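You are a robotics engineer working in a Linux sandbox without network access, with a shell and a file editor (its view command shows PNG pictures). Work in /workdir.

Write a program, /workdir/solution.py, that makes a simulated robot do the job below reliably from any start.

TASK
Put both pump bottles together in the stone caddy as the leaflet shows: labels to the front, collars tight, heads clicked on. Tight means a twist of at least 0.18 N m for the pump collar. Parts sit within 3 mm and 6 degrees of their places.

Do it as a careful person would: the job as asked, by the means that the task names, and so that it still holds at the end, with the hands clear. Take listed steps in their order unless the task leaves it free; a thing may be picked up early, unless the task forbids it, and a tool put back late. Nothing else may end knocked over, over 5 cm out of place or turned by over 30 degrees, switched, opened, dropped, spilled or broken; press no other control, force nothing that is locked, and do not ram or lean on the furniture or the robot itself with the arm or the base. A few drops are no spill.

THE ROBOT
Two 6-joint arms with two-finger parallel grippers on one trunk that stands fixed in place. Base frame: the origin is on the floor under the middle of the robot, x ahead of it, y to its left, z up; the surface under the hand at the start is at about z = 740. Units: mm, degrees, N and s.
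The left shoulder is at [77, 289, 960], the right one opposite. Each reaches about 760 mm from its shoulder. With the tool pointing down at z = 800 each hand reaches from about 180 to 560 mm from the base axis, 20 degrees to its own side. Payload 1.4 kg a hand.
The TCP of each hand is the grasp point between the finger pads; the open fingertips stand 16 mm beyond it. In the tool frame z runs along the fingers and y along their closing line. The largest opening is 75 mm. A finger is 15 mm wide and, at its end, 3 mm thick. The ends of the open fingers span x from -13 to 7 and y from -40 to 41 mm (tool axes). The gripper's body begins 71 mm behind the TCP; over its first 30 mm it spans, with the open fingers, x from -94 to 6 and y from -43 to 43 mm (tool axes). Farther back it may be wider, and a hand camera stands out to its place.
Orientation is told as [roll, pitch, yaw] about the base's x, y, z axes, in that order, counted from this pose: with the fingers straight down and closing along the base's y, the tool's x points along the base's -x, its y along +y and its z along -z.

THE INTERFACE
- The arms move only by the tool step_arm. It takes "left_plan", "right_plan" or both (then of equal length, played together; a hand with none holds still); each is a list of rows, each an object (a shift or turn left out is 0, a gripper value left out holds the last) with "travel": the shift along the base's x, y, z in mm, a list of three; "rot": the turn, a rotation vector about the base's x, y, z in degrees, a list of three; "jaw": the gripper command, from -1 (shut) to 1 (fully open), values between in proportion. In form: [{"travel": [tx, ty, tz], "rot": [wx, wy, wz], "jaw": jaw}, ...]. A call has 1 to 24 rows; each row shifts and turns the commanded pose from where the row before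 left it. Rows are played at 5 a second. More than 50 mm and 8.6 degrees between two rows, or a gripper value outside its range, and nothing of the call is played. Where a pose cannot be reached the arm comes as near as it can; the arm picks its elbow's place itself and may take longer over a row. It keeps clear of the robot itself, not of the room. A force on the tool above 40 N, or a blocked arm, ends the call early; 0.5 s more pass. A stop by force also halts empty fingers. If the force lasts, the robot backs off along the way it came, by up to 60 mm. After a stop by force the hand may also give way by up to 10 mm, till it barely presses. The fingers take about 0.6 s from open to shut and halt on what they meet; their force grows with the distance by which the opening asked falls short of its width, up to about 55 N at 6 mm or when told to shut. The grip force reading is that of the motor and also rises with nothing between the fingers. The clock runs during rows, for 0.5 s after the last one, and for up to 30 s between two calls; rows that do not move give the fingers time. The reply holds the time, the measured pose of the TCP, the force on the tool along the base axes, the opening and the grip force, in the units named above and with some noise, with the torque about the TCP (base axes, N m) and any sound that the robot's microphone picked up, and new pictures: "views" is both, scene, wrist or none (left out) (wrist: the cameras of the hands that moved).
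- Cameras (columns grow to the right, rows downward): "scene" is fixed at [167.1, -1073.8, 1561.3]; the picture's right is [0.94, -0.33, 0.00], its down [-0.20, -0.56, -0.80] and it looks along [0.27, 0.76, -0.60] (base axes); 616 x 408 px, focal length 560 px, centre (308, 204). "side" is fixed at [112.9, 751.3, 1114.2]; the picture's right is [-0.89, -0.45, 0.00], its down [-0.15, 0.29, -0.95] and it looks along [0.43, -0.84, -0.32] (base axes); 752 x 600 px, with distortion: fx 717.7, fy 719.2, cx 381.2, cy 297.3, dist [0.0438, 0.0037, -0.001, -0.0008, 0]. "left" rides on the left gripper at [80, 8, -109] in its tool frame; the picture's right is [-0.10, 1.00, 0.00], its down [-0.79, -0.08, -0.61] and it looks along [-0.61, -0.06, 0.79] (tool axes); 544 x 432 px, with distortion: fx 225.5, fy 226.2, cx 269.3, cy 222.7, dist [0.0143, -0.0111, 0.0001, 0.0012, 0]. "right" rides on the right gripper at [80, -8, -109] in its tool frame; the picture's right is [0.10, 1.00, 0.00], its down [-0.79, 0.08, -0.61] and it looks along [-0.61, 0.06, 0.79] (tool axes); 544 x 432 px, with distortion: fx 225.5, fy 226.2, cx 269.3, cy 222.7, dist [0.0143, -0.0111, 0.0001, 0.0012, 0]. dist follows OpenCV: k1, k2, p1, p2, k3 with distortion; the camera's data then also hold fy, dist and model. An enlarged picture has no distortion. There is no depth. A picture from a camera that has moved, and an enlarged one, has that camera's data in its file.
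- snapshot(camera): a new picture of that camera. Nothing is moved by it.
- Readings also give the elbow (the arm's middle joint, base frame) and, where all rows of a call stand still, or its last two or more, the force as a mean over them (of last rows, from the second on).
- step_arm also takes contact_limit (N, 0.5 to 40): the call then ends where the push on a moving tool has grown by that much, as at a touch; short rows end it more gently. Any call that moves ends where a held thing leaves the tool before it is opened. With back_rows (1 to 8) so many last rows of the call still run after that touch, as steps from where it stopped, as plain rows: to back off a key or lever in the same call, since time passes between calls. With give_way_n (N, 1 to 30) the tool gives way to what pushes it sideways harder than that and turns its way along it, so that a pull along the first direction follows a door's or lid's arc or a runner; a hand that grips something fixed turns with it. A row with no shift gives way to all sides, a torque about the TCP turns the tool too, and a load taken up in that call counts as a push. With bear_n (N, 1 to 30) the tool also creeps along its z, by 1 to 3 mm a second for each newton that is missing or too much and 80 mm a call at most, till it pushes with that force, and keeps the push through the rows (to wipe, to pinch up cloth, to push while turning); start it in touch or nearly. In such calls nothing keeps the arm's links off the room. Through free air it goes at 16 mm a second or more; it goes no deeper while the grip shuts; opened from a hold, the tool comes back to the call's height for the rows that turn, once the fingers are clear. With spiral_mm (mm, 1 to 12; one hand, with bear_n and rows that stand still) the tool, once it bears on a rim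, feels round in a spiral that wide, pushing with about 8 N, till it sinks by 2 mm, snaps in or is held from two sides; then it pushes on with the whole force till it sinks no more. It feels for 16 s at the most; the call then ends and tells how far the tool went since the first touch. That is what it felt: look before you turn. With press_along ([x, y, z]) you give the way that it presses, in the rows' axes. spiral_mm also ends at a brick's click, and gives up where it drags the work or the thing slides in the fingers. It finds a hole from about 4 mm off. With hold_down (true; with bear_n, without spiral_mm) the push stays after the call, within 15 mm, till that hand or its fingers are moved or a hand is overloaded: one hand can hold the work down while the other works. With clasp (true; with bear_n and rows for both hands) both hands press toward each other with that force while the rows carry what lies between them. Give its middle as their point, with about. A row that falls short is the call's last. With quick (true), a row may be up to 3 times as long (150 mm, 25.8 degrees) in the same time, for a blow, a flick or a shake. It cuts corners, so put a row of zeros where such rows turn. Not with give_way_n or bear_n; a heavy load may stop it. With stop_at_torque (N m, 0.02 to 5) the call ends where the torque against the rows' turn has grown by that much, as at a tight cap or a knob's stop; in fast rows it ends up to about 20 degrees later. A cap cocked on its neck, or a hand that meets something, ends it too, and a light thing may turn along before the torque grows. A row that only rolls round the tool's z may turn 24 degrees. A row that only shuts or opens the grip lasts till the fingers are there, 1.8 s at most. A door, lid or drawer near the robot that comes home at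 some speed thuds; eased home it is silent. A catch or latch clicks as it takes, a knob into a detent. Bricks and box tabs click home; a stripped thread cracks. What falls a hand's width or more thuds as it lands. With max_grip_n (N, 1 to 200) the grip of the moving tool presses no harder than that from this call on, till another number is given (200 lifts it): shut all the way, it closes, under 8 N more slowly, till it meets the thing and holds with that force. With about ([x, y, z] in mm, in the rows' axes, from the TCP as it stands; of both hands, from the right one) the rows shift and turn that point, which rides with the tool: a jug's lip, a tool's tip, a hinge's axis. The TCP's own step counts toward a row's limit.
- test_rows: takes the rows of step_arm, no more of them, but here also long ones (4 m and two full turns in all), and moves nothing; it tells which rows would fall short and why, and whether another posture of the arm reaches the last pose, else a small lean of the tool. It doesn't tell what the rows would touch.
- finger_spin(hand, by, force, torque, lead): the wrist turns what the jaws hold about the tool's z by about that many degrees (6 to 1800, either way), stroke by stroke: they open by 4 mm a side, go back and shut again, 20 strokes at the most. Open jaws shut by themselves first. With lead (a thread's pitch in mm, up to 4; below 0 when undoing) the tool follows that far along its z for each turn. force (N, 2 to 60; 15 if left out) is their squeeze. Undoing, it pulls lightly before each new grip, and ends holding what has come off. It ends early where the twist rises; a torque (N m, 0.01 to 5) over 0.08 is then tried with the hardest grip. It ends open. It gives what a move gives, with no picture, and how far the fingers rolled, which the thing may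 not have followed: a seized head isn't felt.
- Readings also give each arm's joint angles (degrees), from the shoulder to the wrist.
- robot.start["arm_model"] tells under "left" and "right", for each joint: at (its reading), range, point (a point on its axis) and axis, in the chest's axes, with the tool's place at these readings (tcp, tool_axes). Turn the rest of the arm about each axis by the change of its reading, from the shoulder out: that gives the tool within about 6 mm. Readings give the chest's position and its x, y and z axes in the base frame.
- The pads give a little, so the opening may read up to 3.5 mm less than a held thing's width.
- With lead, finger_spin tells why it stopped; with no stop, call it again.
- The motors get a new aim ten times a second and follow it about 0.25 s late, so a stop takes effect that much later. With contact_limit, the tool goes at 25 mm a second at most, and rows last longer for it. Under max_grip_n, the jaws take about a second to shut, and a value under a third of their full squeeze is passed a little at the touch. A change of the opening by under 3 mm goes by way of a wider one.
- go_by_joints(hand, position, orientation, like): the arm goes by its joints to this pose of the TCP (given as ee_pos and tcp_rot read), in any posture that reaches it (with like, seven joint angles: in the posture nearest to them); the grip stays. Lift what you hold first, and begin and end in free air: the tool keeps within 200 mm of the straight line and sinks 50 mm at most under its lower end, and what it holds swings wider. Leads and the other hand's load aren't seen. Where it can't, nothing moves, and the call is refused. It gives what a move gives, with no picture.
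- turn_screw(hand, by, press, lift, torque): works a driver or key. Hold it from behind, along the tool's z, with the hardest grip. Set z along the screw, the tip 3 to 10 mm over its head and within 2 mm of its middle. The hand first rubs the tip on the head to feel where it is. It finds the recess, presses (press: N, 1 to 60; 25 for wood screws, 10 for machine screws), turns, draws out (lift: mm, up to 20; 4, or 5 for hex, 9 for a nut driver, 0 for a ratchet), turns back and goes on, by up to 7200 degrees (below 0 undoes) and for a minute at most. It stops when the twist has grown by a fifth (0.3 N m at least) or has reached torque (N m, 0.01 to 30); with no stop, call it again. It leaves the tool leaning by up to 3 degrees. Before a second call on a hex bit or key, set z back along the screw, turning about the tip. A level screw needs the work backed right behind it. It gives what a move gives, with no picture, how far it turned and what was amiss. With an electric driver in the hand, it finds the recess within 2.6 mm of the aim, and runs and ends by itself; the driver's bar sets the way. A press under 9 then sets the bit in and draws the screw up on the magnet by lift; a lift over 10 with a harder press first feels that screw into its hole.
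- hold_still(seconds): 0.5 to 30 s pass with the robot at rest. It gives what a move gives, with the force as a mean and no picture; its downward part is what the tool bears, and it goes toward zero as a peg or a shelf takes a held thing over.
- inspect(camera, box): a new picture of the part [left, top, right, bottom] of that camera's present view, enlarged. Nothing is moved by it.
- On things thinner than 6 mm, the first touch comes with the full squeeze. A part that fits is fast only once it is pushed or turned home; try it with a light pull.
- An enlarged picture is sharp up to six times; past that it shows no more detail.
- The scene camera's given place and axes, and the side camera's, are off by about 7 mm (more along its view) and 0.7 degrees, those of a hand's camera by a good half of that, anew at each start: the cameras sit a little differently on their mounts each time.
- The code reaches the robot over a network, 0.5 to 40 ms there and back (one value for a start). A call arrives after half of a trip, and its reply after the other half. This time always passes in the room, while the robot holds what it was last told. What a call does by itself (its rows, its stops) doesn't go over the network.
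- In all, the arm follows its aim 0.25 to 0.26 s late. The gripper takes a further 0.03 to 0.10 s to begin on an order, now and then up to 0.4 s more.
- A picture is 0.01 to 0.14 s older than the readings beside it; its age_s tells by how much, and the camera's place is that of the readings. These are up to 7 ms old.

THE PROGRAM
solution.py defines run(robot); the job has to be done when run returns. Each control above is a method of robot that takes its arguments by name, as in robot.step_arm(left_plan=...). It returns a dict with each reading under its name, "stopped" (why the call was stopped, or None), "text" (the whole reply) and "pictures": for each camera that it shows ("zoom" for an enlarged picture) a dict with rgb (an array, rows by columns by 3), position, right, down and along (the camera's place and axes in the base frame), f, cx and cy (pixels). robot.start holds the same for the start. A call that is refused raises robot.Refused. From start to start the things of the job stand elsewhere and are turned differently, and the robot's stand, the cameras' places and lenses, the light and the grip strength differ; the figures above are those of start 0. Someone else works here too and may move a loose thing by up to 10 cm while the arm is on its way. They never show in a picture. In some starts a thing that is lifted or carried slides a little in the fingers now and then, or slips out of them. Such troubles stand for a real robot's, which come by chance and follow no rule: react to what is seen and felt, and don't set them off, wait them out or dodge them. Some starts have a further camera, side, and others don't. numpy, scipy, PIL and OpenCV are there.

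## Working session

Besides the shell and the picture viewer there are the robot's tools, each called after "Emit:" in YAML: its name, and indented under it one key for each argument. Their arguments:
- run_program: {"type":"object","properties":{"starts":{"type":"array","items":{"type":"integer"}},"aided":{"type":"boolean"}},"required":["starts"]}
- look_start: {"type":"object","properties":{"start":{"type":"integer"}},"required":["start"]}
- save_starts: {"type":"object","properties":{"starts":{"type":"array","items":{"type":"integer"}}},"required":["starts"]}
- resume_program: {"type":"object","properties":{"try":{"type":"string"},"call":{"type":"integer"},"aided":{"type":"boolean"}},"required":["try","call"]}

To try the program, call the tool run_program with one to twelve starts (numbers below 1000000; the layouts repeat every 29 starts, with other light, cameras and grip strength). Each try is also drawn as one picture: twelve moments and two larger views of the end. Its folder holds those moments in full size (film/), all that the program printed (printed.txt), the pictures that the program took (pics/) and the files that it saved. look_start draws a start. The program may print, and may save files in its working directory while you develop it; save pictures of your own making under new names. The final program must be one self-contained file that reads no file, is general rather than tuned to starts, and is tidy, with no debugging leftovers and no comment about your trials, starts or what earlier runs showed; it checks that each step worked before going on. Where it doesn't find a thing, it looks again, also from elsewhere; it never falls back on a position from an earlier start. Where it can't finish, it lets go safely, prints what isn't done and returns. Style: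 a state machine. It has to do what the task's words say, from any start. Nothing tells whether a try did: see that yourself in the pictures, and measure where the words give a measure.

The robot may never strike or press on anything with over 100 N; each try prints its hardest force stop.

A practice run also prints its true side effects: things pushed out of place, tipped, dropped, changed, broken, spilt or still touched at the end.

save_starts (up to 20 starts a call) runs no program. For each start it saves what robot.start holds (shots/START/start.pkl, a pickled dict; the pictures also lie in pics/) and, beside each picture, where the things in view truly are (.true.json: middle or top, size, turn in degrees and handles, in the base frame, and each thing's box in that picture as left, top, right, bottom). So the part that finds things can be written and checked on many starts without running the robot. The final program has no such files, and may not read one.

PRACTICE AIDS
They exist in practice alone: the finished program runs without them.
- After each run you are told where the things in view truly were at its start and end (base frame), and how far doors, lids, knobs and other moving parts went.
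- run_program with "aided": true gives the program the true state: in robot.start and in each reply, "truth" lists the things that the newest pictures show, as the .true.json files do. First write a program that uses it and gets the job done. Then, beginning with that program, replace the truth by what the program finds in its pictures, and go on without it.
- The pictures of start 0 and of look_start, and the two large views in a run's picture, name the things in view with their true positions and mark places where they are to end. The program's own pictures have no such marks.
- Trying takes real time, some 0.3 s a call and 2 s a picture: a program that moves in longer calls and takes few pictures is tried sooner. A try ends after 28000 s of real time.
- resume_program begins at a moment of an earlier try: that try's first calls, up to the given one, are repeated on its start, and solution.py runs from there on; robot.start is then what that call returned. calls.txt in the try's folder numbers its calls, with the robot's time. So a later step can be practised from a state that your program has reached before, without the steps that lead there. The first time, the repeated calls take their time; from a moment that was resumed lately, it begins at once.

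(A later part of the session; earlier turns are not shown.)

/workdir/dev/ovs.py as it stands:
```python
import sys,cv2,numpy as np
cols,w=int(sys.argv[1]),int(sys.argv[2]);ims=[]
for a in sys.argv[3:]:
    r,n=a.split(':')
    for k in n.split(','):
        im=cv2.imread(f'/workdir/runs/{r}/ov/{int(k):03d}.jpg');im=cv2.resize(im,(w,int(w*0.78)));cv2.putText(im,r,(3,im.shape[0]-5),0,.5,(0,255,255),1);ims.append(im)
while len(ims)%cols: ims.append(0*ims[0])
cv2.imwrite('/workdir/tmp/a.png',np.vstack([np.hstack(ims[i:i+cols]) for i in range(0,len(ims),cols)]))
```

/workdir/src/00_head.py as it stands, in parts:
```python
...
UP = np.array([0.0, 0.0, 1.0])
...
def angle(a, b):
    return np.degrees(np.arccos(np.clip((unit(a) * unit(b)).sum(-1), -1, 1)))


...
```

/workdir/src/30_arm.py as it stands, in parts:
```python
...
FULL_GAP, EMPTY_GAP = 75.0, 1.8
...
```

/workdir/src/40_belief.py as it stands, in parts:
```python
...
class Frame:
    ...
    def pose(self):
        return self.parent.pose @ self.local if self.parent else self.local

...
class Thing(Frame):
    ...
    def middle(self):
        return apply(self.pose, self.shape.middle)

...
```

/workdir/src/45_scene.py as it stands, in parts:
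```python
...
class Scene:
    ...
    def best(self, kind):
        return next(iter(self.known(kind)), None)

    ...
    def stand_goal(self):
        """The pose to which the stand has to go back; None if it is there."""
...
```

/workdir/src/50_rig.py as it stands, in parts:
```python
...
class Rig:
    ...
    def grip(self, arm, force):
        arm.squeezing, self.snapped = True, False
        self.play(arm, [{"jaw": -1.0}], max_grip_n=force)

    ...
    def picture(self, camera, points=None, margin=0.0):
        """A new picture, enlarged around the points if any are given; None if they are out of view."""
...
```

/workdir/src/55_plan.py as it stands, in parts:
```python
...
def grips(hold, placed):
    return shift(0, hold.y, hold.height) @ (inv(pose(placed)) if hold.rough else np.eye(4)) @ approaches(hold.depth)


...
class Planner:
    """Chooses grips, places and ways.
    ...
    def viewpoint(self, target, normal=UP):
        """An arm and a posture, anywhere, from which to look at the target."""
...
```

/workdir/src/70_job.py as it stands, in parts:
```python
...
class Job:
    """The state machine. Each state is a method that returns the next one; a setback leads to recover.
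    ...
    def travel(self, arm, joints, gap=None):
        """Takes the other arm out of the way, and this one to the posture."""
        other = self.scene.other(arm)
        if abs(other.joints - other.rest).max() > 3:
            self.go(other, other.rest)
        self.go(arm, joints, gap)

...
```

```bash
cd /workdir && cat > tmp/x_stand.py <<'E'
_start=int(_os.getcwd().split('start')[-1])
_choose=Job.choose
def _c(self):
    if self.scene.stand_goal() is not None: self._moved=True
    elif getattr(self,'_moved',False):
        s=self.scene.best('stand');print('stand believed',s.middle.round(),'home',self.scene.stand_home.pose[:3,3].round())
        self.travel(*self.planner.viewpoint(s.middle),FULL_GAP);self.rig.picture(self.arm.camera)
        return None
    return _choose(self)
_c.__name__='choose';Job.choose=_c
_rock=Planner.rocking
def _r(self,stand,all_picks,goal):
    if _start%2==0 and stand.parent is None:
        all_picks=[p._replace(costs=p.costs+angle(p.grips[:,:3,2],-UP)) for p in all_picks]
    m=_rock(self,stand,all_picks,goal)
    if m: log('ROCK tilt',angle(m.goal[:3,2],UP),'lean',angle(m.grip[:3,2],-UP))
    return m
Planner.rocking=_r
E
dev/B tmp/x_stand.py
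```

```text
2794 lines
```

Emit:
run_program:
  starts: [2019,2048,2077,2106,2135,2164,2045,2074,2132,2036]
  aided: true

```text
start 2019: the program ran to its end; ended at 204 s after 203 calls; force stops 0; side effects: none; picture: runs/042_start2019/film.png
truly, at the start (base frame, mm): stone caddy middle [600.0, -12.0, 756.0], turned -94.0 degrees; hand wash bottle middle [760.0, 59.0, 794.0], turned -57.0 degrees; pump barrel middle [544.0, -216.0, 752.0], turned 69.0 degrees; pump spring middle [471.0, -97.0, 753.0], turned 173.0 degrees; pump piston middle [710.0, -97.0, 764.0], turned -151.0 degrees; dish soap bottle middle [663.0, 255.0, 794.0], turned -114.0 degrees; pump barrel middle [554.0, -405.0, 752.0], turned 179.0 degrees; pump spring middle [757.0, -319.0, 753.0], turned 158.0 degrees; pump piston middle [416.0, -138.0, 764.0], turned -106.0 degrees; pump collar middle [436.0, -25.0, 755.0], turned -12.0 degrees; pump head middle [555.0, 262.0, 752.0], turned -110.0 degrees; pump collar middle [494.0, 179.0, 755.0], turned 24.0 degrees; pump head middle [445.0, 314.0, 752.0], turned -59.0 degrees
truly, at the end (base frame, mm): stone caddy middle [600.0, -11.0, 756.0], turned -94.0 degrees; hand wash bottle middle [604.0, 41.0, 802.0], turned -96.0 degrees; pump barrel middle [544.0, -216.0, 752.0], turned 69.0 degrees; pump spring middle [471.0, -97.0, 753.0], turned 173.0 degrees; pump piston middle [710.0, -97.0, 764.0], turned -151.0 degrees; dish soap bottle middle [663.0, 255.0, 794.0], turned -114.0 degrees; pump barrel middle [556.0, -405.0, 751.0], turned 179.0 degrees; pump spring middle [456.0, -391.0, 753.0], turned 157.0 degrees; pump piston middle [416.0, -138.0, 764.0], turned -106.0 degrees; pump collar middle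 [436.0, -25.0, 755.0], turned -12.0 degrees; pump head middle [555.0, 262.0, 752.0], turned -110.0 degrees; pump collar middle [494.0, 179.0, 755.0], turned 24.0 degrees; pump head middle [445.0, 314.0, 752.0], turned -59.0 degrees; pump stand middle [662.0, -269.0, 778.0], turned -90.0 degrees; leaflet middle [951.0, 48.0, 873.0], turned -97.0 degrees
Setback in set_down: the stand did not stay where it was put.
Setback in approach: the right hand was held back.
stand believed [ 673. -272.  778.] home [ 678. -271.  740.]

start 2048: the program ran to its end; ended at 186 s after 178 calls; force stops 0; side effects: none; picture: runs/042_start2048/film.png
truly, at the start (base frame, mm): stone caddy middle [600.0, -12.0, 756.0], turned -94.0 degrees; hand wash bottle middle [760.0, 59.0, 794.0], turned -57.0 degrees; pump barrel middle [544.0, -216.0, 752.0], turned 69.0 degrees; pump spring middle [471.0, -97.0, 753.0], turned 173.0 degrees; pump piston middle [710.0, -97.0, 764.0], turned -151.0 degrees; dish soap bottle middle [663.0, 255.0, 794.0], turned -114.0 degrees; pump barrel middle [554.0, -405.0, 752.0], turned 179.0 degrees; pump spring middle [757.0, -319.0, 753.0], turned 158.0 degrees; pump piston middle [416.0, -138.0, 764.0], turned -106.0 degrees; pump collar middle [436.0, -25.0, 755.0], turned -12.0 degrees; pump head middle [555.0, 262.0, 752.0], turned -110.0 degrees; pump collar middle [494.0, 179.0, 755.0], turned 24.0 degrees; pump head middle [445.0, 314.0, 752.0], turned -59.0 degrees
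truly, at the end (base frame, mm): stone caddy middle [600.0, -12.0, 756.0], turned -94.0 degrees; hand wash bottle middle [604.0, 39.0, 802.0], turned -94.0 degrees; pump barrel middle [544.0, -216.0, 752.0], turned 69.0 degrees; pump spring middle [471.0, -97.0, 753.0], turned 173.0 degrees; pump piston middle [710.0, -97.0, 764.0], turned -151.0 degrees; dish soap bottle middle [663.0, 255.0, 794.0], turned -114.0 degrees; pump barrel middle [556.0, -405.0, 751.0], turned 179.0 degrees; pump spring middle [453.0, 69.0, 753.0], turned 151.0 degrees; pump piston middle [416.0, -138.0, 764.0], turned -106.0 degrees; pump collar middle [436.0, -25.0, 755.0], turned -12.0 degrees; pump head middle [555.0, 262.0, 752.0], turned -110.0 degrees; pump collar middle [494.0, 179.0, 755.0], turned 24.0 degrees; pump head middle [445.0, 314.0, 752.0], turned -59.0 degrees; pump stand middle [657.0, -268.0, 778.0], turned -90.0 degrees
stand believed [ 667. -274.  778.] home [ 675. -274.  740.]

start 2077: the program ran to its end; ended at 187 s after 175 calls; force stops 0; side effects: none; picture: runs/042_start2077/film.png
truly, at the start (base frame, mm): stone caddy middle [600.0, -12.0, 756.0], turned -94.0 degrees; hand wash bottle middle [760.0, 59.0, 794.0], turned -57.0 degrees; pump barrel middle [544.0, -216.0, 752.0], turned 69.0 degrees; pump spring middle [471.0, -97.0, 753.0], turned 173.0 degrees; pump piston middle [710.0, -97.0, 764.0], turned -151.0 degrees; dish soap bottle middle [663.0, 255.0, 794.0], turned -114.0 degrees; pump barrel middle [554.0, -405.0, 752.0], turned 179.0 degrees; pump spring middle [757.0, -319.0, 753.0], turned 158.0 degrees; pump piston middle [416.0, -138.0, 764.0], turned -106.0 degrees; pump collar middle [436.0,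 -25.0, 755.0], turned -12.0 degrees; pump head middle [555.0, 262.0, 752.0], turned -110.0 degrees; pump collar middle [494.0, 179.0, 755.0], turned 24.0 degrees; pump head middle [445.0, 314.0, 752.0], turned -59.0 degrees
truly, at the end (base frame, mm): stone caddy middle [600.0, -12.0, 756.0], turned -94.0 degrees; hand wash bottle middle [604.0, 40.0, 802.0], turned -95.0 degrees; pump barrel middle [544.0, -216.0, 752.0], turned 69.0 degrees; pump spring middle [471.0, -97.0, 753.0], turned 173.0 degrees; pump piston middle [710.0, -97.0, 764.0], turned -151.0 degrees; dish soap bottle middle [663.0, 255.0, 794.0], turned -114.0 degrees; pump barrel middle [556.0, -405.0, 751.0], turned 179.0 degrees; pump spring middle [457.0, 52.0, 753.0], turned -140.0 degrees; pump piston middle [416.0, -138.0, 764.0], turned -106.0 degrees; pump collar middle [436.0, -25.0, 755.0], turned -12.0 degrees; pump head middle [555.0, 262.0, 752.0], turned -110.0 degrees; pump collar middle [494.0, 179.0, 755.0], turned 24.0 degrees; pump head middle [445.0, 314.0, 752.0], turned -59.0 degrees; pump stand middle [672.0, -268.0, 778.0], turned -91.0 degrees
stand believed [ 670. -265.  778.] home [ 671. -264.  740.]

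start 2106: the program ran to its end; ended at 178 s after 168 calls; force stops 0; side effects: none; picture: runs/042_start2106/film.png
truly, at the start (base frame, mm): stone caddy middle [600.0, -12.0, 756.0], turned -94.0 degrees; hand wash bottle middle [760.0, 59.0, 794.0], turned -57.0 degrees; pump barrel middle [544.0, -216.0, 752.0], turned 69.0 degrees; pump spring middle [471.0, -97.0, 753.0], turned 173.0 degrees; pump piston middle [710.0, -97.0, 764.0], turned -151.0 degrees; dish soap bottle middle [663.0, 255.0, 794.0], turned -114.0 degrees; pump barrel middle [554.0, -405.0, 752.0], turned 179.0 degrees; pump spring middle [757.0, -319.0, 753.0], turned 158.0 degrees; pump piston middle [416.0, -138.0, 764.0], turned -106.0 degrees; pump collar middle [436.0, -25.0, 755.0], turned -12.0 degrees; pump head middle [555.0, 262.0, 752.0], turned -110.0 degrees; pump collar middle [494.0, 179.0, 755.0], turned 24.0 degrees; pump head middle [445.0, 314.0, 752.0], turned -59.0 degrees
truly, at the end (base frame, mm): stone caddy middle [600.0, -12.0, 756.0], turned -94.0 degrees; hand wash bottle middle [603.0, 40.0, 802.0], turned -92.0 degrees; pump barrel middle [544.0, -216.0, 752.0], turned 69.0 degrees; pump spring middle [471.0, -97.0, 753.0], turned 173.0 degrees; pump piston middle [710.0, -97.0, 764.0], turned -151.0 degrees; dish soap bottle middle [663.0, 255.0, 794.0], turned -114.0 degrees; pump barrel middle [556.0, -405.0, 751.0], turned 179.0 degrees; pump spring middle [456.0, -410.0, 753.0], turned 156.0 degrees; pump piston middle [416.0, -138.0, 764.0], turned -106.0 degrees; pump collar middle [436.0, -25.0, 755.0], turned -12.0 degrees; pump head middle [555.0, 262.0, 752.0], turned -110.0 degrees; pump collar middle [494.0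, 179.0, 755.0], turned 24.0 degrees; pump head middle [445.0, 314.0, 752.0], turned -59.0 degrees; pump stand middle [667.0, -271.0, 778.0], turned -91.0 degrees
stand believed [ 675. -269.  778.] home [ 678. -265.  740.]

start 2135: the program ran to its end; ended at 280 s after 260 calls; force stops 0; side effects: none; picture: runs/042_start2135/film.png
truly, at the start (base frame, mm): stone caddy middle [600.0, -12.0, 756.0], turned -94.0 degrees; hand wash bottle middle [760.0, 59.0, 794.0], turned -57.0 degrees; pump barrel middle [544.0, -216.0, 752.0], turned 69.0 degrees; pump spring middle [471.0, -97.0, 753.0], turned 173.0 degrees; pump piston middle [710.0, -97.0, 764.0], turned -151.0 degrees; dish soap bottle middle [663.0, 255.0, 794.0], turned -114.0 degrees; pump barrel middle [554.0, -405.0, 752.0], turned 179.0 degrees; pump spring middle [757.0, -319.0, 753.0], turned 158.0 degrees; pump piston middle [416.0, -138.0, 764.0], turned -106.0 degrees; pump collar middle [436.0, -25.0, 755.0], turned -12.0 degrees; pump head middle [555.0, 262.0, 752.0], turned -110.0 degrees; pump collar middle [494.0, 179.0, 755.0], turned 24.0 degrees; pump head middle [445.0, 314.0, 752.0], turned -59.0 degrees; pump stand middle [672.0, -265.0, 778.0], turned -90.0 degrees
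truly, at the end (base frame, mm): stone caddy middle [600.0, -12.0, 756.0], turned -94.0 degrees; hand wash bottle middle [760.0, 59.0, 794.0], turned -57.0 degrees; pump barrel middle [544.0, -216.0, 752.0], turned 69.0 degrees; pump spring middle [471.0, -97.0, 753.0], turned 173.0 degrees; pump piston middle [710.0, -97.0, 764.0], turned -151.0 degrees; dish soap bottle middle [596.0, -63.0, 802.0], turned -94.0 degrees; pump barrel middle [556.0, -405.0, 751.0], turned 179.0 degrees; pump spring middle [456.0, 48.0, 753.0], turned -174.0 degrees; pump piston middle [416.0, -138.0, 764.0], turned -106.0 degrees; pump collar middle [436.0, -25.0, 755.0], turned -12.0 degrees; pump head middle [555.0, 262.0, 752.0], turned -110.0 degrees; pump collar middle [494.0, 179.0, 755.0], turned 24.0 degrees; pump head middle [445.0, 314.0, 752.0], turned -59.0 degrees; pump stand middle [651.0, -268.0, 778.0], turned -90.0 degrees
Setback in set_down: the right arm does not reach.
Setback in approach: the spring is not where it was.
Setback in approach: the amber is not where it was.
Setback in approach: the amber is not where it was.
stand believed [ 667. -269.  778.] home [ 680. -270.  740.]

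start 2164: the program ran to its end; ended at 376 s after 357 calls; force stops 0; side effects: none; picture: runs/042_start2164/film.png
truly, at the start (base frame, mm): stone caddy middle [600.0, -12.0, 756.0], turned -94.0 degrees; hand wash bottle middle [760.0, 59.0, 794.0], turned -57.0 degrees; pump barrel middle [544.0, -216.0, 752.0], turned 69.0 degrees; pump spring middle [471.0, -97.0, 753.0], turned 173.0 degrees; pump piston middle [710.0, -97.0, 764.0], turned -151.0 degrees; dish soap bottle middle [663.0, 255.0, 794.0], turned -114.0 degrees; pump barrel middle [554.0, -405.0, 752.0], turned 179.0 degrees; pump spring middle [757.0, -319.0, 753.0], turned 158.0 degrees; pump piston middle [416.0, -138.0, 764.0], turned -106.0 degrees; pump collar middle [436.0, -25.0, 755.0], turned -12.0 degrees; pump head middle [555.0, 262.0, 752.0], turned -110.0 degrees; pump collar middle [494.0, 179.0, 755.0], turned 24.0 degrees; pump head middle [445.0, 314.0, 752.0], turned -59.0 degrees; pump stand middle [672.0, -265.0, 778.0], turned -90.0 degrees
truly, at the end (base frame, mm): stone caddy middle [600.0, -12.0, 756.0], turned -94.0 degrees; hand wash bottle middle [604.0, 40.0, 802.0], turned -94.0 degrees; pump barrel middle [544.0, -216.0, 752.0], turned 69.0 degrees; pump spring middle [471.0, -97.0, 753.0], turned 173.0 degrees; pump piston middle [710.0, -97.0, 764.0], turned -151.0 degrees; dish soap bottle middle [596.0, -64.0, 802.0], turned -95.0 degrees; pump barrel middle [556.0, -405.0, 751.0], turned 179.0 degrees; pump spring middle [457.0, 51.0, 753.0], turned -149.0 degrees; pump piston middle [416.0, -138.0, 764.0], turned -106.0 degrees; pump collar middle [436.0, -25.0, 755.0], turned -12.0 degrees; pump head middle [555.0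, 262.0, 752.0], turned -110.0 degrees; pump collar middle [494.0, 179.0, 755.0], turned 24.0 degrees; pump head middle [445.0, 314.0, 752.0], turned -59.0 degrees; pump stand middle [667.0, -263.0, 778.0], turned -90.0 degrees; leaflet middle [951.0, 48.0, 873.0], turned -97.0 degrees
Setback in carry: the right hand was held back.
Setback in approach: the spring is not where it was.
Setback in approach: the spring is not where it was.
Setback in set_down: the stand did not stay where it was put.
stand believed [ 672. -269.  778.] home [ 675. -271.  740.]

start 2045: the program ran to its end; ended at 172 s after 169 calls; force stops 0; side effects: none; picture: runs/042_start2045/film.png
truly, at the start (base frame, mm): stone caddy middle [574.0, -157.0, 756.0], turned -80.0 degrees; hand wash bottle middle [789.0, -66.0, 794.0], turned -81.0 degrees; pump barrel middle [770.0, -445.0, 752.0], turned 43.0 degrees; pump spring middle [411.0, -112.0, 753.0], turned -101.0 degrees; pump piston middle [764.0, -292.0, 764.0], turned 1.0 degrees; dish soap bottle middle [590.0, 62.0, 794.0], turned -86.0 degrees; pump barrel middle [481.0, -380.0, 752.0], turned 129.0 degrees; pump spring middle [461.0, -301.0, 753.0], turned -154.0 degrees; pump piston middle [450.0, -534.0, 764.0], turned -153.0 degrees; pump collar middle [455.0, -35.0, 755.0], turned -15.0 degrees; pump head middle [498.0, 114.0, 752.0], turned -106.0 degrees; pump collar middle [498.0, 38.0, 755.0], turned -66.0 degrees; pump head middle [506.0, 203.0, 752.0], turned -105.0 degrees
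truly, at the end (base frame, mm): stone caddy middle [574.0, -157.0, 756.0], turned -80.0 degrees; hand wash bottle middle [789.0, -66.0, 794.0], turned -81.0 degrees; pump barrel middle [448.0, -199.0, 751.0], turned 43.0 degrees; pump spring middle [411.0, -112.0, 753.0], turned -101.0 degrees; pump piston middle [764.0, -292.0, 764.0], turned 1.0 degrees; dish soap bottle middle [583.0, -208.0, 802.0], turned -80.0 degrees; pump barrel middle [481.0, -380.0, 752.0], turned 129.0 degrees; pump spring middle [461.0, -301.0, 753.0], turned -154.0 degrees; pump piston middle [450.0, -534.0, 764.0], turned -153.0 degrees; pump collar middle [455.0, -35.0, 755.0], turned -15.0 degrees; pump head middle [498.0, 114.0, 752.0], turned -106.0 degrees; pump collar middle [498.0, 38.0, 755.0], turned -66.0 degrees; pump head middle [506.0, 203.0, 752.0], turned -105.0 degrees; pump stand middle [668.0, -416.0, 778.0], turned -90.0 degrees; leaflet middle [957.0, -225.0, 873.0], turned -95.0 degrees
stand believed [ 666. -429.  778.] home [ 670. -429.  740.]

start 2074: the program ran to its end; ended at 167 s after 168 calls; force stops 0; side effects: none; picture: runs/042_start2074/film.png
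truly, at the start (base frame, mm): stone caddy middle [574.0, -157.0, 756.0], turned -80.0 degrees; hand wash bottle middle [789.0, -66.0, 794.0], turned -81.0 degrees; pump barrel middle [770.0, -445.0, 752.0], turned 43.0 degrees; pump spring middle [411.0, -112.0, 753.0], turned -101.0 degrees; pump piston middle [764.0, -292.0, 764.0], turned 1.0 degrees; dish soap bottle middle [590.0, 62.0, 794.0], turned -86.0 degrees; pump barrel middle [481.0, -380.0, 752.0], turned 129.0 degrees; pump spring middle [461.0, -301.0, 753.0], turned -154.0 degrees; pump piston middle [450.0, -534.0, 764.0], turned -153.0 degrees; pump collar middle [455.0, -35.0, 755.0], turned -15.0 degrees; pump head middle [498.0, 114.0, 752.0], turned -106.0 degrees; pump collar middle [498.0, 38.0, 755.0], turned -66.0 degrees; pump head middle [506.0, 203.0, 752.0], turned -105.0 degrees
truly, at the end (base frame, mm): stone caddy middle [574.0, -157.0, 756.0], turned -80.0 degrees; hand wash bottle middle [789.0, -66.0, 794.0], turned -81.0 degrees; pump barrel middle [447.0, -200.0, 751.0], turned 44.0 degrees; pump spring middle [411.0, -112.0, 753.0], turned -101.0 degrees; pump piston middle [764.0, -292.0, 764.0], turned 1.0 degrees; dish soap bottle middle [583.0, -208.0, 802.0], turned -79.0 degrees; pump barrel middle [481.0, -380.0, 752.0], turned 129.0 degrees; pump spring middle [461.0, -301.0, 753.0], turned -154.0 degrees; pump piston middle [450.0, -534.0, 764.0], turned -153.0 degrees; pump collar middle [455.0, -35.0, 755.0], turned -15.0 degrees; pump head middle [498.0, 114.0, 752.0], turned -106.0 degrees; pump collar middle [498.0, 38.0, 755.0], turned -66.0 degrees; pump head middle [506.0, 203.0, 752.0], turned -105.0 degrees; pump stand middle [662.0, -419.0, 778.0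], turned -92.0 degrees; leaflet middle [957.0, -225.0, 873.0], turned -95.0 degrees
stand believed [ 673. -434.  778.] home [ 680. -430.  740.]

start 2132: the program ran to its end; ended at 174 s after 174 calls; force stops 0; side effects: none; picture: runs/042_start2132/film.png
truly, at the start (base frame, mm): stone caddy middle [574.0, -157.0, 756.0], turned -80.0 degrees; hand wash bottle middle [789.0, -66.0, 794.0], turned -81.0 degrees; pump barrel middle [770.0, -445.0, 752.0], turned 43.0 degrees; pump spring middle [411.0, -112.0, 753.0], turned -101.0 degrees; pump piston middle [764.0, -292.0, 764.0], turned 1.0 degrees; dish soap bottle middle [590.0, 62.0, 794.0], turned -86.0 degrees; pump barrel middle [481.0, -380.0, 752.0], turned 129.0 degrees; pump spring middle [461.0, -301.0, 753.0], turned -154.0 degrees; pump piston middle [450.0, -534.0, 764.0], turned -153.0 degrees; pump collar middle [455.0, -35.0, 755.0], turned -15.0 degrees; pump head middle [498.0, 114.0, 752.0], turned -106.0 degrees; pump collar middle [498.0, 38.0, 755.0], turned -66.0 degrees; pump head middle [506.0, 203.0, 752.0], turned -105.0 degrees
truly, at the end (base frame, mm): stone caddy middle [574.0, -157.0, 756.0], turned -80.0 degrees; hand wash bottle middle [789.0, -66.0, 794.0], turned -81.0 degrees; pump barrel middle [449.0, -199.0, 751.0], turned 44.0 degrees; pump spring middle [411.0, -112.0, 753.0], turned -101.0 degrees; pump piston middle [764.0, -292.0, 764.0], turned 1.0 degrees; dish soap bottle middle [583.0, -208.0, 802.0], turned -78.0 degrees; pump barrel middle [481.0, -380.0, 752.0], turned 129.0 degrees; pump spring middle [461.0, -301.0, 753.0], turned -154.0 degrees; pump piston middle [450.0, -534.0, 764.0], turned -153.0 degrees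; pump collar middle [455.0, -35.0, 755.0], turned -15.0 degrees; pump head middle [498.0, 114.0, 752.0], turned -106.0 degrees; pump collar middle [498.0, 38.0, 755.0], turned -66.0 degrees; pump head middle [506.0, 203.0, 752.0], turned -105.0 degrees; pump stand middle [663.0, -415.0, 778.0], turned -90.0 degrees; leaflet middle [957.0, -225.0, 873.0], turned -95.0 degrees
stand believed [ 671. -423.  778.] home [ 676. -422.  740.]

start 2036: the program ran to its end; ended at 173 s after 171 calls; force stops 0; side effects: none; picture: runs/042_start2036/film.png
truly, at the start (base frame, mm): stone caddy middle [490.0, -134.0, 756.0], turned -170.0 degrees; hand wash bottle middle [502.0, 54.0, 794.0], turned 103.0 degrees; pump barrel middle [791.0, -299.0, 752.0], turned 52.0 degrees; pump spring middle [519.0, -447.0, 753.0], turned -13.0 degrees; pump piston middle [414.0, -443.0, 764.0], turned -76.0 degrees; dish soap bottle middle [733.0, 151.0, 794.0], turned -107.0 degrees; pump barrel middle [417.0, -517.0, 751.0], turned 29.0 degrees; pump spring middle [404.0, 8.0, 753.0], turned 42.0 degrees; pump piston middle [655.0, -102.0, 764.0], turned 11.0 degrees; pump collar middle [431.0, 62.0, 755.0], turned 14.0 degrees; pump head middle [590.0, 248.0, 752.0], turned -66.0 degrees; pump collar middle [522.0, 160.0, 755.0], turned -95.0 degrees; pump head middle [385.0, 243.0, 752.0], turned -106.0 degrees; pump stand middle [622.0, -315.0, 778.0], turned -90.0 degrees
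truly, at the end (base frame, mm): stone caddy middle [490.0, -134.0, 756.0], turned -170.0 degrees; hand wash bottle middle [541.0, -126.0, 802.0], turned -171.0 degrees; pump barrel middle [470.0, 217.0, 751.0], turned 143.0 degrees; pump spring middle [519.0, -447.0, 753.0], turned -13.0 degrees; pump piston middle [414.0, -443.0, 764.0], turned -76.0 degrees; dish soap bottle middle [733.0, 151.0, 794.0], turned -107.0 degrees; pump barrel middle [417.0, -517.0, 751.0], turned 29.0 degrees; pump spring middle [404.0, 8.0, 753.0], turned 42.0 degrees; pump piston middle [655.0, -102.0, 764.0], turned 11.0 degrees; pump collar middle [431.0, 62.0, 755.0], turned 14.0 degrees; pump head middle [590.0, 248.0, 752.0], turned -66.0 degrees; pump collar middle [522.0, 160.0, 755.0], turned -95.0 degrees; pump head middle [385.0, 243.0, 752.0], turned -106.0 degrees; pump stand middle [602.0, -316.0, 778.0], turned -90.0 degrees; leaflet middle [891.0, 8.0, 873.0], turned -86.0 degrees
stand believed [ 610. -313.  778.] home [ 623. -312.  740.]
```

```bash
cd /workdir && for s in 2019 2135 2164; do echo == $s; grep -E "MOVE|SETBACK|ROCK" runs/042_start$s/log.txt | cut -c1-175; done
```

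```text
== 2019
[63 t49 c47] MOVE stand amber right hold 0 cost 12.78 final False lean 36.0 from [ 674. -274.  778.] to [ 636. -475.] pick [ 4. 64. 50. 33.  2.  0.]
[78 t72 c48] ROCK tilt 12.0 lean 19.02
[78 t72 c48] MOVE stand amber right hold 0 cost 7.72 final False lean 19.02 from [ 689. -274.  793.] to [ 636. -475.] pick [ 4. 66. 39. 41.  2. -0.]
[88 t83 c49] SETBACK set_down the stand did not stay where it was put
[101 t85 c55] MOVE spring amber right hold 2 cost 6.53 final False lean 56.0 from [ 762. -326.  753.] to [456.  65.] pick [-1. 81. 37.  8.  0. -3.]
[102 t93 c55] SETBACK approach the right hand was held back
[111 t96 c59] MOVE spring amber right hold 2 cost 7.14 final False lean 56.0 from [ 762. -326.  753.] to [ 456. -395.] pick [-0. 82. 35. 10.  6.  1.]
[131 t120 c66] MOVE amber amber left hold 0 cost 2.69 final True lean 78.0 from [766.  53. 794.] to [608.  34.] pick [-17.  75.  49. -24.   7.   0.]
[178 t173 c72] ROCK tilt 0.0 lean 36.0
[178 t173 c72] MOVE stand green right hold 0 cost 4.12 final False lean 36.0 from [ 635. -472.  778.] to [ 676. -272.] pick [-14.  61.  54.  32.   9.   9.]
[191 t190 c73] ROCK tilt 16.0 lean 17.25
[191 t190 c73] MOVE stand green right hold 0 cost 9.56 final False lean 17.25 from [ 643. -477.  794.] to [ 676. -272.] pick [-14.  59.  53.  35.   9.   9.]
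== 2135
[62 t53 c50] MOVE stand amber right hold 0 cost 13.89 final False lean 36.0 from [ 675. -270.  778.] to [ 637. -470.] pick [ 4. 66. 46. 35.  2.  0.]
[77 t78 c51] MOVE stand amber right hold 0 cost 13.89 final False lean 36.0 from [ 644. -470.  794.] to [ 637. -470.] pick [-13.  55.  65.  20.  11.   9.]
[77 t78 c51] ROCK tilt 4.0 lean 28.89
[77 t78 c51] MOVE stand amber right hold 0 cost 3.83 final False lean 28.89 from [ 644. -470.  794.] to [ 637. -470.] pick [-14.  62.  48.  37.  10.  10.]
[82 t82 c51] SETBACK set_down the right arm does not reach
[96 t85 c55] MOVE stand amber right hold 0 cost 6.8 final False lean 19.07 from [ 619. -465.  788.] to [ 477. -470.] pick [-14.  65.  39.  51.   8.  11.]
[107 t102 c57] MOVE spring amber right hold 2 cost 7.75 final False lean 56.0 from [ 762. -324.  753.] to [457.  50.] pick [-1. 84. 31. 12.  4. -0.]
[109 t107 c59] SETBACK approach the spring is not where it was
[123 t111 c71] MOVE spring amber right hold 2 cost 10.15 final False lean 56.0 from [ 763. -324.  753.] to [457.  50.] pick [-1. 86. 27. 14.  2. -2.]
[147 t146 c77] MOVE amber amber left hold 1 cost 3.43 final True lean 78.0 from [766.  56. 794.] to [608.  36.] pick [-15.  75.  48. -23.  15.   2.]
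[150 t156 c77] SETBACK approach the amber is not where it was
[169 t173 c85] MOVE amber amber left hold 0 cost 2.88 final True lean 78.0 from [767.  57. 794.] to [608.  37.] pick [-15.  76.  46. -21.  16.   2.]
[172 t182 c86] SETBACK approach the amber is not where it was
[191 t199 c94] MOVE green green left hold 0 cost 0.53 final True lean 56.0 from [667. 253. 794.] to [601. -67.] pick [ 2. 47. 84. -4. 23. 17.]
[228 t238 c99] ROCK tilt 4.0 lean 36.0
[228 t238 c99] MOVE stand amber right hold 0 cost 10.97 final False lean 36.0 from [ 476. -472.  778.] to [ 676. -270.] pick [-28.  35.  99.  27. -30. -56.]
[248 t265 c102] MOVE stand amber right hold 0 cost 10.97 final False lean 36.0 from [ 688. -272.  817.] to [ 676. -270.] pick [  4.  47.  92. -19.   3.  -2.]
[248 t265 c102] ROCK tilt 20.0 lean 10.76
[248 t265 c102] MOVE stand amber right hold 0 cost 13.52 final False lean 10.76 from [ 688. -272.  817.] to [ 676. -270.] pick [ 3. 60. 48. 36.  2. -1.]
== 2164
[69 t54 c51] MOVE stand amber right hold 0 cost 13.59 final False lean 36.0 from [ 674. -271.  778.] to [ 636. -471.] pick [ 4. 65. 48. 34.  3.  0.]
[88 t82 c55] MOVE stand amber right hold 0 cost 13.59 final False lean 36.0 from [ 656. -477.  799.] to [ 636. -471.] pick [-11.  48.  97. -28.  18.   5.]
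[88 t82 c55] MOVE stand amber right hold 0 cost 7.06 final False lean 5.33 from [ 656. -477.  799.] to [ 476. -471.] pick [-13.  61.  49.  38.  10.  10.]
[90 t93 c56] SETBACK carry the right hand was held back
[112 t95 c64] MOVE stand amber right hold 0 cost 0.36 final False lean 4.89 from [ 488. -471.  842.] to [ 476. -471.] pick [-19.  49.  54.  75.  -5. -51.]
[127 t117 c73] MOVE spring amber right hold 2 cost 8.21 final False lean 56.0 from [ 761. -325.  753.] to [456.  49.] pick [-2. 83. 31. 12. -0. -4.]
[132 t134 c75] SETBACK approach the spring is not where it was
[148 t138 c84] MOVE spring amber right hold 2 cost 7.39 final False lean 56.0 from [ 761. -325.  753.] to [ 456. -291.] pick [-2. 82. 33. 11. -3. -5.]
[150 t148 c84] SETBACK approach the spring is not where it was
[194 t191 c105] MOVE spring amber right hold 2 cost 8.96 final False lean 56.0 from [ 761. -324.  753.] to [456.  49.] pick [-2. 85. 28. 14. -5. -6.]
[214 t225 c110] MOVE amber amber left hold 0 cost 3.01 final True lean 78.0 from [763.  55. 794.] to [605.  35.] pick [-16.  74.  50. -25.  15.   0.]
[256 t272 c115] ROCK tilt 20.0 lean 12.0
[256 t272 c115] MOVE stand green right hold 0 cost 30.87 final False lean 12.0 from [ 473. -471.  778.] to [ 674. -271.] pick [-20.  46.  77.  52.  -9. -52.]
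[280 t307 c116] SETBACK set_down the stand did not stay where it was put
[296 t310 c119] MOVE green green left hold 0 cost 0.68 final True lean 54.0 from [665. 254. 794.] to [597. -68.] pick [ 4. 57. 61. 24. 41. 41.]
[331 t348 c122] ROCK tilt 4.0 lean 36.0
[331 t348 c122] MOVE stand amber right hold 0 cost 39.75 final False lean 36.0 from [ 650. -273.  778.] to [ 674. -270.] pick [ 4. 59. 58. 30.  3. -0.]
```

```bash
cd /workdir && W=150 dev/R 042_start2135 107 110 "fit|rows"; W=150 dev/R 042_start2135 147 150 "fit|rows";  W=150 dev/R 042_start2135 169 172 "fit|rows"; echo; W=150 dev/R 042_start2164 127 132 "fit|rows"; W=150 dev/R 042_start2164 148 150 "fit|rows"; echo;  W=250 dev/R 042_start2164 86 92 "fit|rows"; echo; W=250 dev/R 042_start2019 79 88 "fit|rows"; W=300 dev/R 042_start2019 102 104 "fit|rows"
```

```text
[107 t102 c55] fit 60 right stand m1.00 s0.95 x0 step [ 0.2 1. -1.3 -0.3 -0.5 -0.2] scale 2.3
[108 t107 c57] right 9 rows [282.3 146.2 -54.5] -> [ 755.6 -319.1 802.1] F [10.3 0.2 -2.1] T [-0.04, 0.1, 0.04] gap 26.8 0.1 
[109 t107 c59] fit 61 right spring m0.05 s1.00 x6 step [-2.1 -0.9 -3.6 -0.1 0.3 0.1] scale 7.3
[147 t146 c75] fit 73 right spring m0.84 s1.00 x4 step [-0.6 0. 5.6 -0.3 -0.5 1. ] scale 6.1
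[148 t152 c77] right 14 rows [-220.5 -373.6 196.3] -> [ 237.2 -331.3 1000.9] F [ 1.5 -0.2 0. ] T [-0.06, -0.03, -0.06] gap 25.3 0.0 
[149 t156 c77] left 16 rows [ 525.7 -259.6 -104.9] -> [760.4 72.8 895.9] F [-6.2 1.2 0.9] T [0.04, 0.09, 0.0] gap 44.2 0.1 
[150 t156 c77] fit 74 left amber m0.31 s0.59 x4 step [ 11. -17.2 1.9 -1.4 -0.7 -0.3] scale 3.0
[169 t173 c84] fit 76 right amber m0.95 s0.92 x0 step [ 0.8 0.7 -0.8 0.5 0. -0.1] scale 4.0
[170 t179 c85] right 16 rows [-368.3 -306.9 73.1] -> [ 236.9 -330.4 1003.2] F [2.3 0. 0.7] T [-0.03, -0.02, 0.0] gap 74.8 0.0 
[171 t182 c85] left 16 rows [ 527.6 -258.8 -108.7] -> [761. 73.3 897.1] F [ 6.5 -1.4 -0.9] T [-0.01, 0.14, 0.03] gap 48.1 0.1 
[172 t182 c86] fit 77 left amber m0.33 s0.58 x4 step [ 9.4 -18.6 2.2 -1.2 -0.6 -0.1] scale 3.1

[128 t128 c73] left 10 rows [-353.3 41.6 49. ] -> [ 235.2 331.4 1002.3] F [ 4.4 -0.9 2.2] T [-0.01, 0.02, 0.05] gap 75.1 0.1 
[129 t132 c73] right 15 rows [ 521.2 10.9 -199.7] -> [ 756.5 -320.5 806.8] F [-1. 0. 2.3] T [-0.04, -0.07, 0.04] gap 26.5 0.0 
[130 t132 c74] fit 79 right spring m0.51 s1.00 x13 step [-5.8 5.9 -2.7 0.4 0.5 0.4] scale 7.2
[131 t134 c74] right 3 rows [-44.9 12.1 32.6] -> [ 711.5 -308.2 833.9] F [ 2.1 0.3 -3.4] T [0.02, -0.08, -0.01] gap 26.5 0.1 
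[132 t134 c75] fit 80 right spring m0.21 s1.00 x6 step [ 4.6 0.1 2.5 -0.1 -0.1 0.2] scale 7.1
[149 t148 c84] right 3 rows [ 45.6 -15.6 -63.7] -> [ 758.1 -321.4 811.3] F [ 8.7 -0.5 -1.8] T [0.02, 0.01, -0.03] gap 26.5 0.0 
[150 t148 c84] fit 87 right spring m0.42 s1.00 x10 step [-2.8 0.6 -2.5 0.1 -0. 0.5] scale 7.8

[86 t82 c52] right 17 rows [ -39.5 -195.6 0.8] -> [ 632. -459.6 836.5] F [-11.2 1.9 -5. ] T [0.01, 0.08, 0.01] gap 45.7 53.0 
[87 t82 c52] fit 51 right stand m0.11 s0.90 x1 step [-0.3 3.5 0.8 1.9 0.2 0.1] scale 2.5
[88 t82 c52] fit 52 right stand m0.15 s0.57 x3 step [ -0.4 -15.3 -6.6 -7.3 0.2 0.8] scale 1.2
[88 t82 c53] fit 53 right stand m0.16 s0.59 x7 step [ 2.5 -23.8 -8.6 -11.6 -1.8 0.5] scale 1.2
[88 t82 c53] fit 54 right stand m0.48 s0.85 x9 step [-4.8 25.2 -0.3 7.9 3.5 0.3] scale 1.2
[88 t82 c53] fit 55 right stand m0.88 s0.84 x12 step [-1.1 40.1 4. 29.2 0.6 0.9] scale 1.2
[88 t82 c53] fit 56 right stand m0.88 s0.84 x3 step [-0.7 20.6 -3.6 14.3 0.3 0.9] scale 1.2
[88 t82 c53] fit 57 right stand m0.88 s0.84 x1 step [-0.3 -0.3 -5.9 -0.6 0.1 0.9] scale 1.3
[88 t82 c53] fit 58 right stand m0.88 s0.84 x3 step [ 0.1 -21.1 -2.9 -15.5 -0.1 0.9] scale 1.3
[88 t82 c53] fit 59 right stand m0.90 s0.84 x12 step [ 0.5 -40.5 5.5 -30.4 -0.3 0.9] scale 1.4
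[88 t82 c54] fit 60 right stand m0.88 s0.84 x37 step [ 0.9 -56.9 18.8 -45.3 -0.6 0.9] scale 1.5
[88 t82 c54] fit 61 right stand m0.16 s0.92 x3 step [-3.8 4. 6.7 4.8 3.1 -3.7] scale 1.6
[88 t82 c54] fit 62 right stand m0.16 s0.91 x1 step [-0.3 1.7 1.5 3.9 0.3 1.1] scale 1.7
[88 t82 c54] fit 63 right stand m0.17 s0.92 x1 step [ 0.5 -10.2 -1.4 -6.4 -0.5 0.3] scale 1.8
[88 t82 c54] fit 64 right stand m0.21 s1.00 x11 step [ 0.9 33.5 9.3 22.8 -0.8 -3.6] scale 1.9
[88 t82 c55] fit 65 right stand m0.33 s1.00 x10 step [ 0.6 19.2 13.5 6.6 -0.7 -0.3] scale 2.0
[88 t82 c55] fit 66 right stand m0.32 s0.68 x5 step [ 2. 16.2 10.1 10.1 -1.4 -0.8] scale 2.0
[88 t82 c55] fit 67 right stand m0.90 s0.84 x12 step [ 0.5 -40.5 5.5 -30.4 -0.3 0.9] scale 1.4
[88 t82 c55] fit 68 right stand m0.90 s0.84 x12 step [ 0.5 -40.5 5.5 -30.4 -0.3 0.9] scale 1.4
[89 t91 c56] right 24 rows [-131.5 -5.5 48.3] -> [ 507.8 -467.4 889.1] F [-7.9 3.1 -5.2] T [-0.03, 0.03, -0.05] gap 45.7 53.2 
[90 t93 c56] right 5 rows [-25.6 2.2 -15.2] -> [ 483.2 -465.6 873.9] F [ 9.3 -3.3 -3.9] T [-0.04, 0.09, -0.03] gap 45.7 53.0 
[92 t94 c56] right 1 rows [0 0 0] -> [ 483.3 -464.9 872. ] F [-3.6 0.5 -4.6] T [-0.05, 0.04, 0.03] gap 45.7 53.1 

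[79 t76 c48] right 17 rows [ -51.2 -189.4 9.7] -> [ 619.2 -454.5 845.7] F [ 9.2 -1.8 -3.9] T [0.08, 0.11, 0.03] gap 46.0 50.6 
[80 t76 c48] fit 51 right stand m0.90 s0.87 x1 step [ 0.6 -3. 0.3 -2.6 -0.7 0.4] scale 2.4
[81 t77 c48] right 3 rows [-0.3 -1.5 -9. ] -> [ 620. -456.5 839.3] F [-2.9 1.2 -4.7] T [0.03, 0.1, 0.01] gap 46.0 51.7 
[82 t78 c48] right 1 rows [-0.9 -0.5 -1.8] -> [ 619.5 -456.7 836.7] F [ 1. -0.5 -4.1] T [0.03, 0.11, 0.0] gap 46.0 51.4 
[83 t78 c48] fit 52 right stand m0.95 s0.87 x0 step [ 0.1 -0.3 -0. -0.3 -0.2 0. ] scale 2.4
[84 t79 c48] right 3 rows [-0.5 -0.4 -8.3] -> [ 619.7 -457.3 829.6] F [ 1.8 0. -2.5] T [0.05, 0.14, -0.01] gap 45.7 50.8 
[85 t81 c48] right 4 rows [-7.5 2.7 -8.6] -> [ 618.2 -457.4 827. ] F [ 9.5 -2. 2.4] T [-0.17, 0.32, -0.06] gap 45.7 50.7 
[86 t82 c48] right 1 rows [0 0 0] -> [ 620. -457.3 827.1] F [-2.3 1.8 0.4] T [0.0, -0.03, 0.02] gap 65.1 0.1 
[87 t83 c48] right 4 rows [ 1.9 0.3 40.1] -> [ 619.6 -457.4 868.6] F [ 5.1 -0.9 0.2] T [-0.01, 0.03, -0.04] gap 65.1 0.0 
[88 t83 c49] fit 53 right stand m0.30 s1.00 x2 step [ 7.4 -3.4 0.2 -0.1 -0.2 2. ] scale 2.3
[102 t93 c55] right 8 rows [132.7 138.7 -67.6] -> [ 756.7 -317.6 814.9] F [-11.1 0.1 2.3] T [0.01, 0.0, 0.02] gap 27.1 0.0 
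[104 t94 c55] right 1 rows [0 0 0] -> [ 756.4 -317. 813.4] F [-5.3 -1. 0.1] T [-0.01, -0.04, -0.02] gap 27.1 0.0 
```

```bash
cd /workdir && python dev/ovs.py 3 426 042_start2135:61,74,77 042_start2164:79,80,87,68 042_start2019:52,53; grep -n "TRUE" runs/042_start2135/log.txt | grep -E "amber|spring" | cut -c1-170 | head -30
```

```text
14:[7 t4 c10]        amber at [764.   46.6 794. ] tilt 0.1 yaw 32.6 TRUE d=[  4.  -12.4  -0. ] tilt 0 yaw -57.0
46:[18 t4 c18]        spring at [ 759.  -331.6  753. ] tilt 0.0 yaw 8.2 TRUE d=[  2.  -12.6   0. ] tilt 0 yaw 158.0
51:[20 t4 c18]        amber at [763.3  51.9 794. ] tilt 0.1 yaw 32.9 TRUE d=[ 3.3 -7.1 -0. ] tilt 0 yaw -57.0
69:[29 t4 c20]        spring at [ 470.8 -103.6  752.9] tilt 0.1 yaw 20.9 TRUE d=[-0.2 -6.6 -0.1] tilt 0 yaw 173.0
71:[30 t4 c20]        spring at [ 757.3 -327.8  752.9] tilt 0.0 yaw 11.9 TRUE d=[ 0.3 -8.8 -0.1] tilt 0 yaw 158.0
87:[39 t26 c24]        amber at [760.6  53.3 794.1] tilt 0.1 yaw -57.1 TRUE d=[ 0.6 -5.7  0.1] tilt 0 yaw -57.0
105:[48 t26 c25]        spring at [ 471.7 -100.5  752.8] tilt 0.0 yaw 22.1 TRUE d=[ 0.7 -3.5 -0.2] tilt 0 yaw 173.0
178:[94 t85 c54]        spring at [ 761.7 -324.   752.9] tilt 0.1 yaw 12.4 TRUE d=[ 4.7 -5.  -0.1] tilt 0 yaw 158.0
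216:[117 t111 c61]        spring at [ 761.1 -324.2  753. ] tilt 0.1 yaw 52.7 TRUE d=[ 4.1 -5.2  0. ] tilt 0 yaw 158.0
221:[123 t111 c65]        spring at [ 763.  -324.2  753. ] tilt 0.1 yaw 56.0 TRUE d=[ 6.  -5.2 -0. ] tilt 0 yaw 158.0
228:[125 t124 c71]        spring at [ 763.  -324.1  752.9] tilt 0.1 yaw 56.2 TRUE d=[ 6.  -5.1 -0.1] tilt 0 yaw 158.0
237:[133 t130 c72]        spring at [ 763.4 -323.8  752.9] tilt 0.1 yaw 57.3 TRUE d=[ 6.4 -4.8 -0.1] tilt 0 yaw 158.0
244:[138 t135 c73]        spring at [ 761.  -322.6  784. ] tilt 1.1 yaw 59.8 TRUE d=[  2.   -3.6 -10. ] tilt 1 yaw 159.0
248:[140 t140 c73]        spring at [457.   45.8 796.1] tilt 0.9 yaw 89.2 TRUE d=[6.  2.8 6.1] tilt 1 yaw -172.0
253:[143 t142 c74]        spring at [457.4  50.3 761.6] tilt 0.5 yaw 86.5 TRUE d=[3.4 3.3 4.6] tilt 1 yaw -173.0
258:[147 t146 c75]        spring at [459.2  50.5 753.1] tilt 0.1 yaw 87.1 TRUE d=[3.2 2.5 0.1] tilt 0 yaw -174.0
285:[169 t173 c84]        amber at [766.9  57.4 794. ] tilt 0.1 yaw 32.5 TRUE d=[ 6.9 -1.6 -0. ] tilt 0 yaw -57.0
313:[191 t199 c92]        amber at [793.8  74.4 765. ] tilt 90.0 yaw -2.5 TRUE d=[ 33.8  15.4 -29. ] tilt 0 yaw -57.0
```

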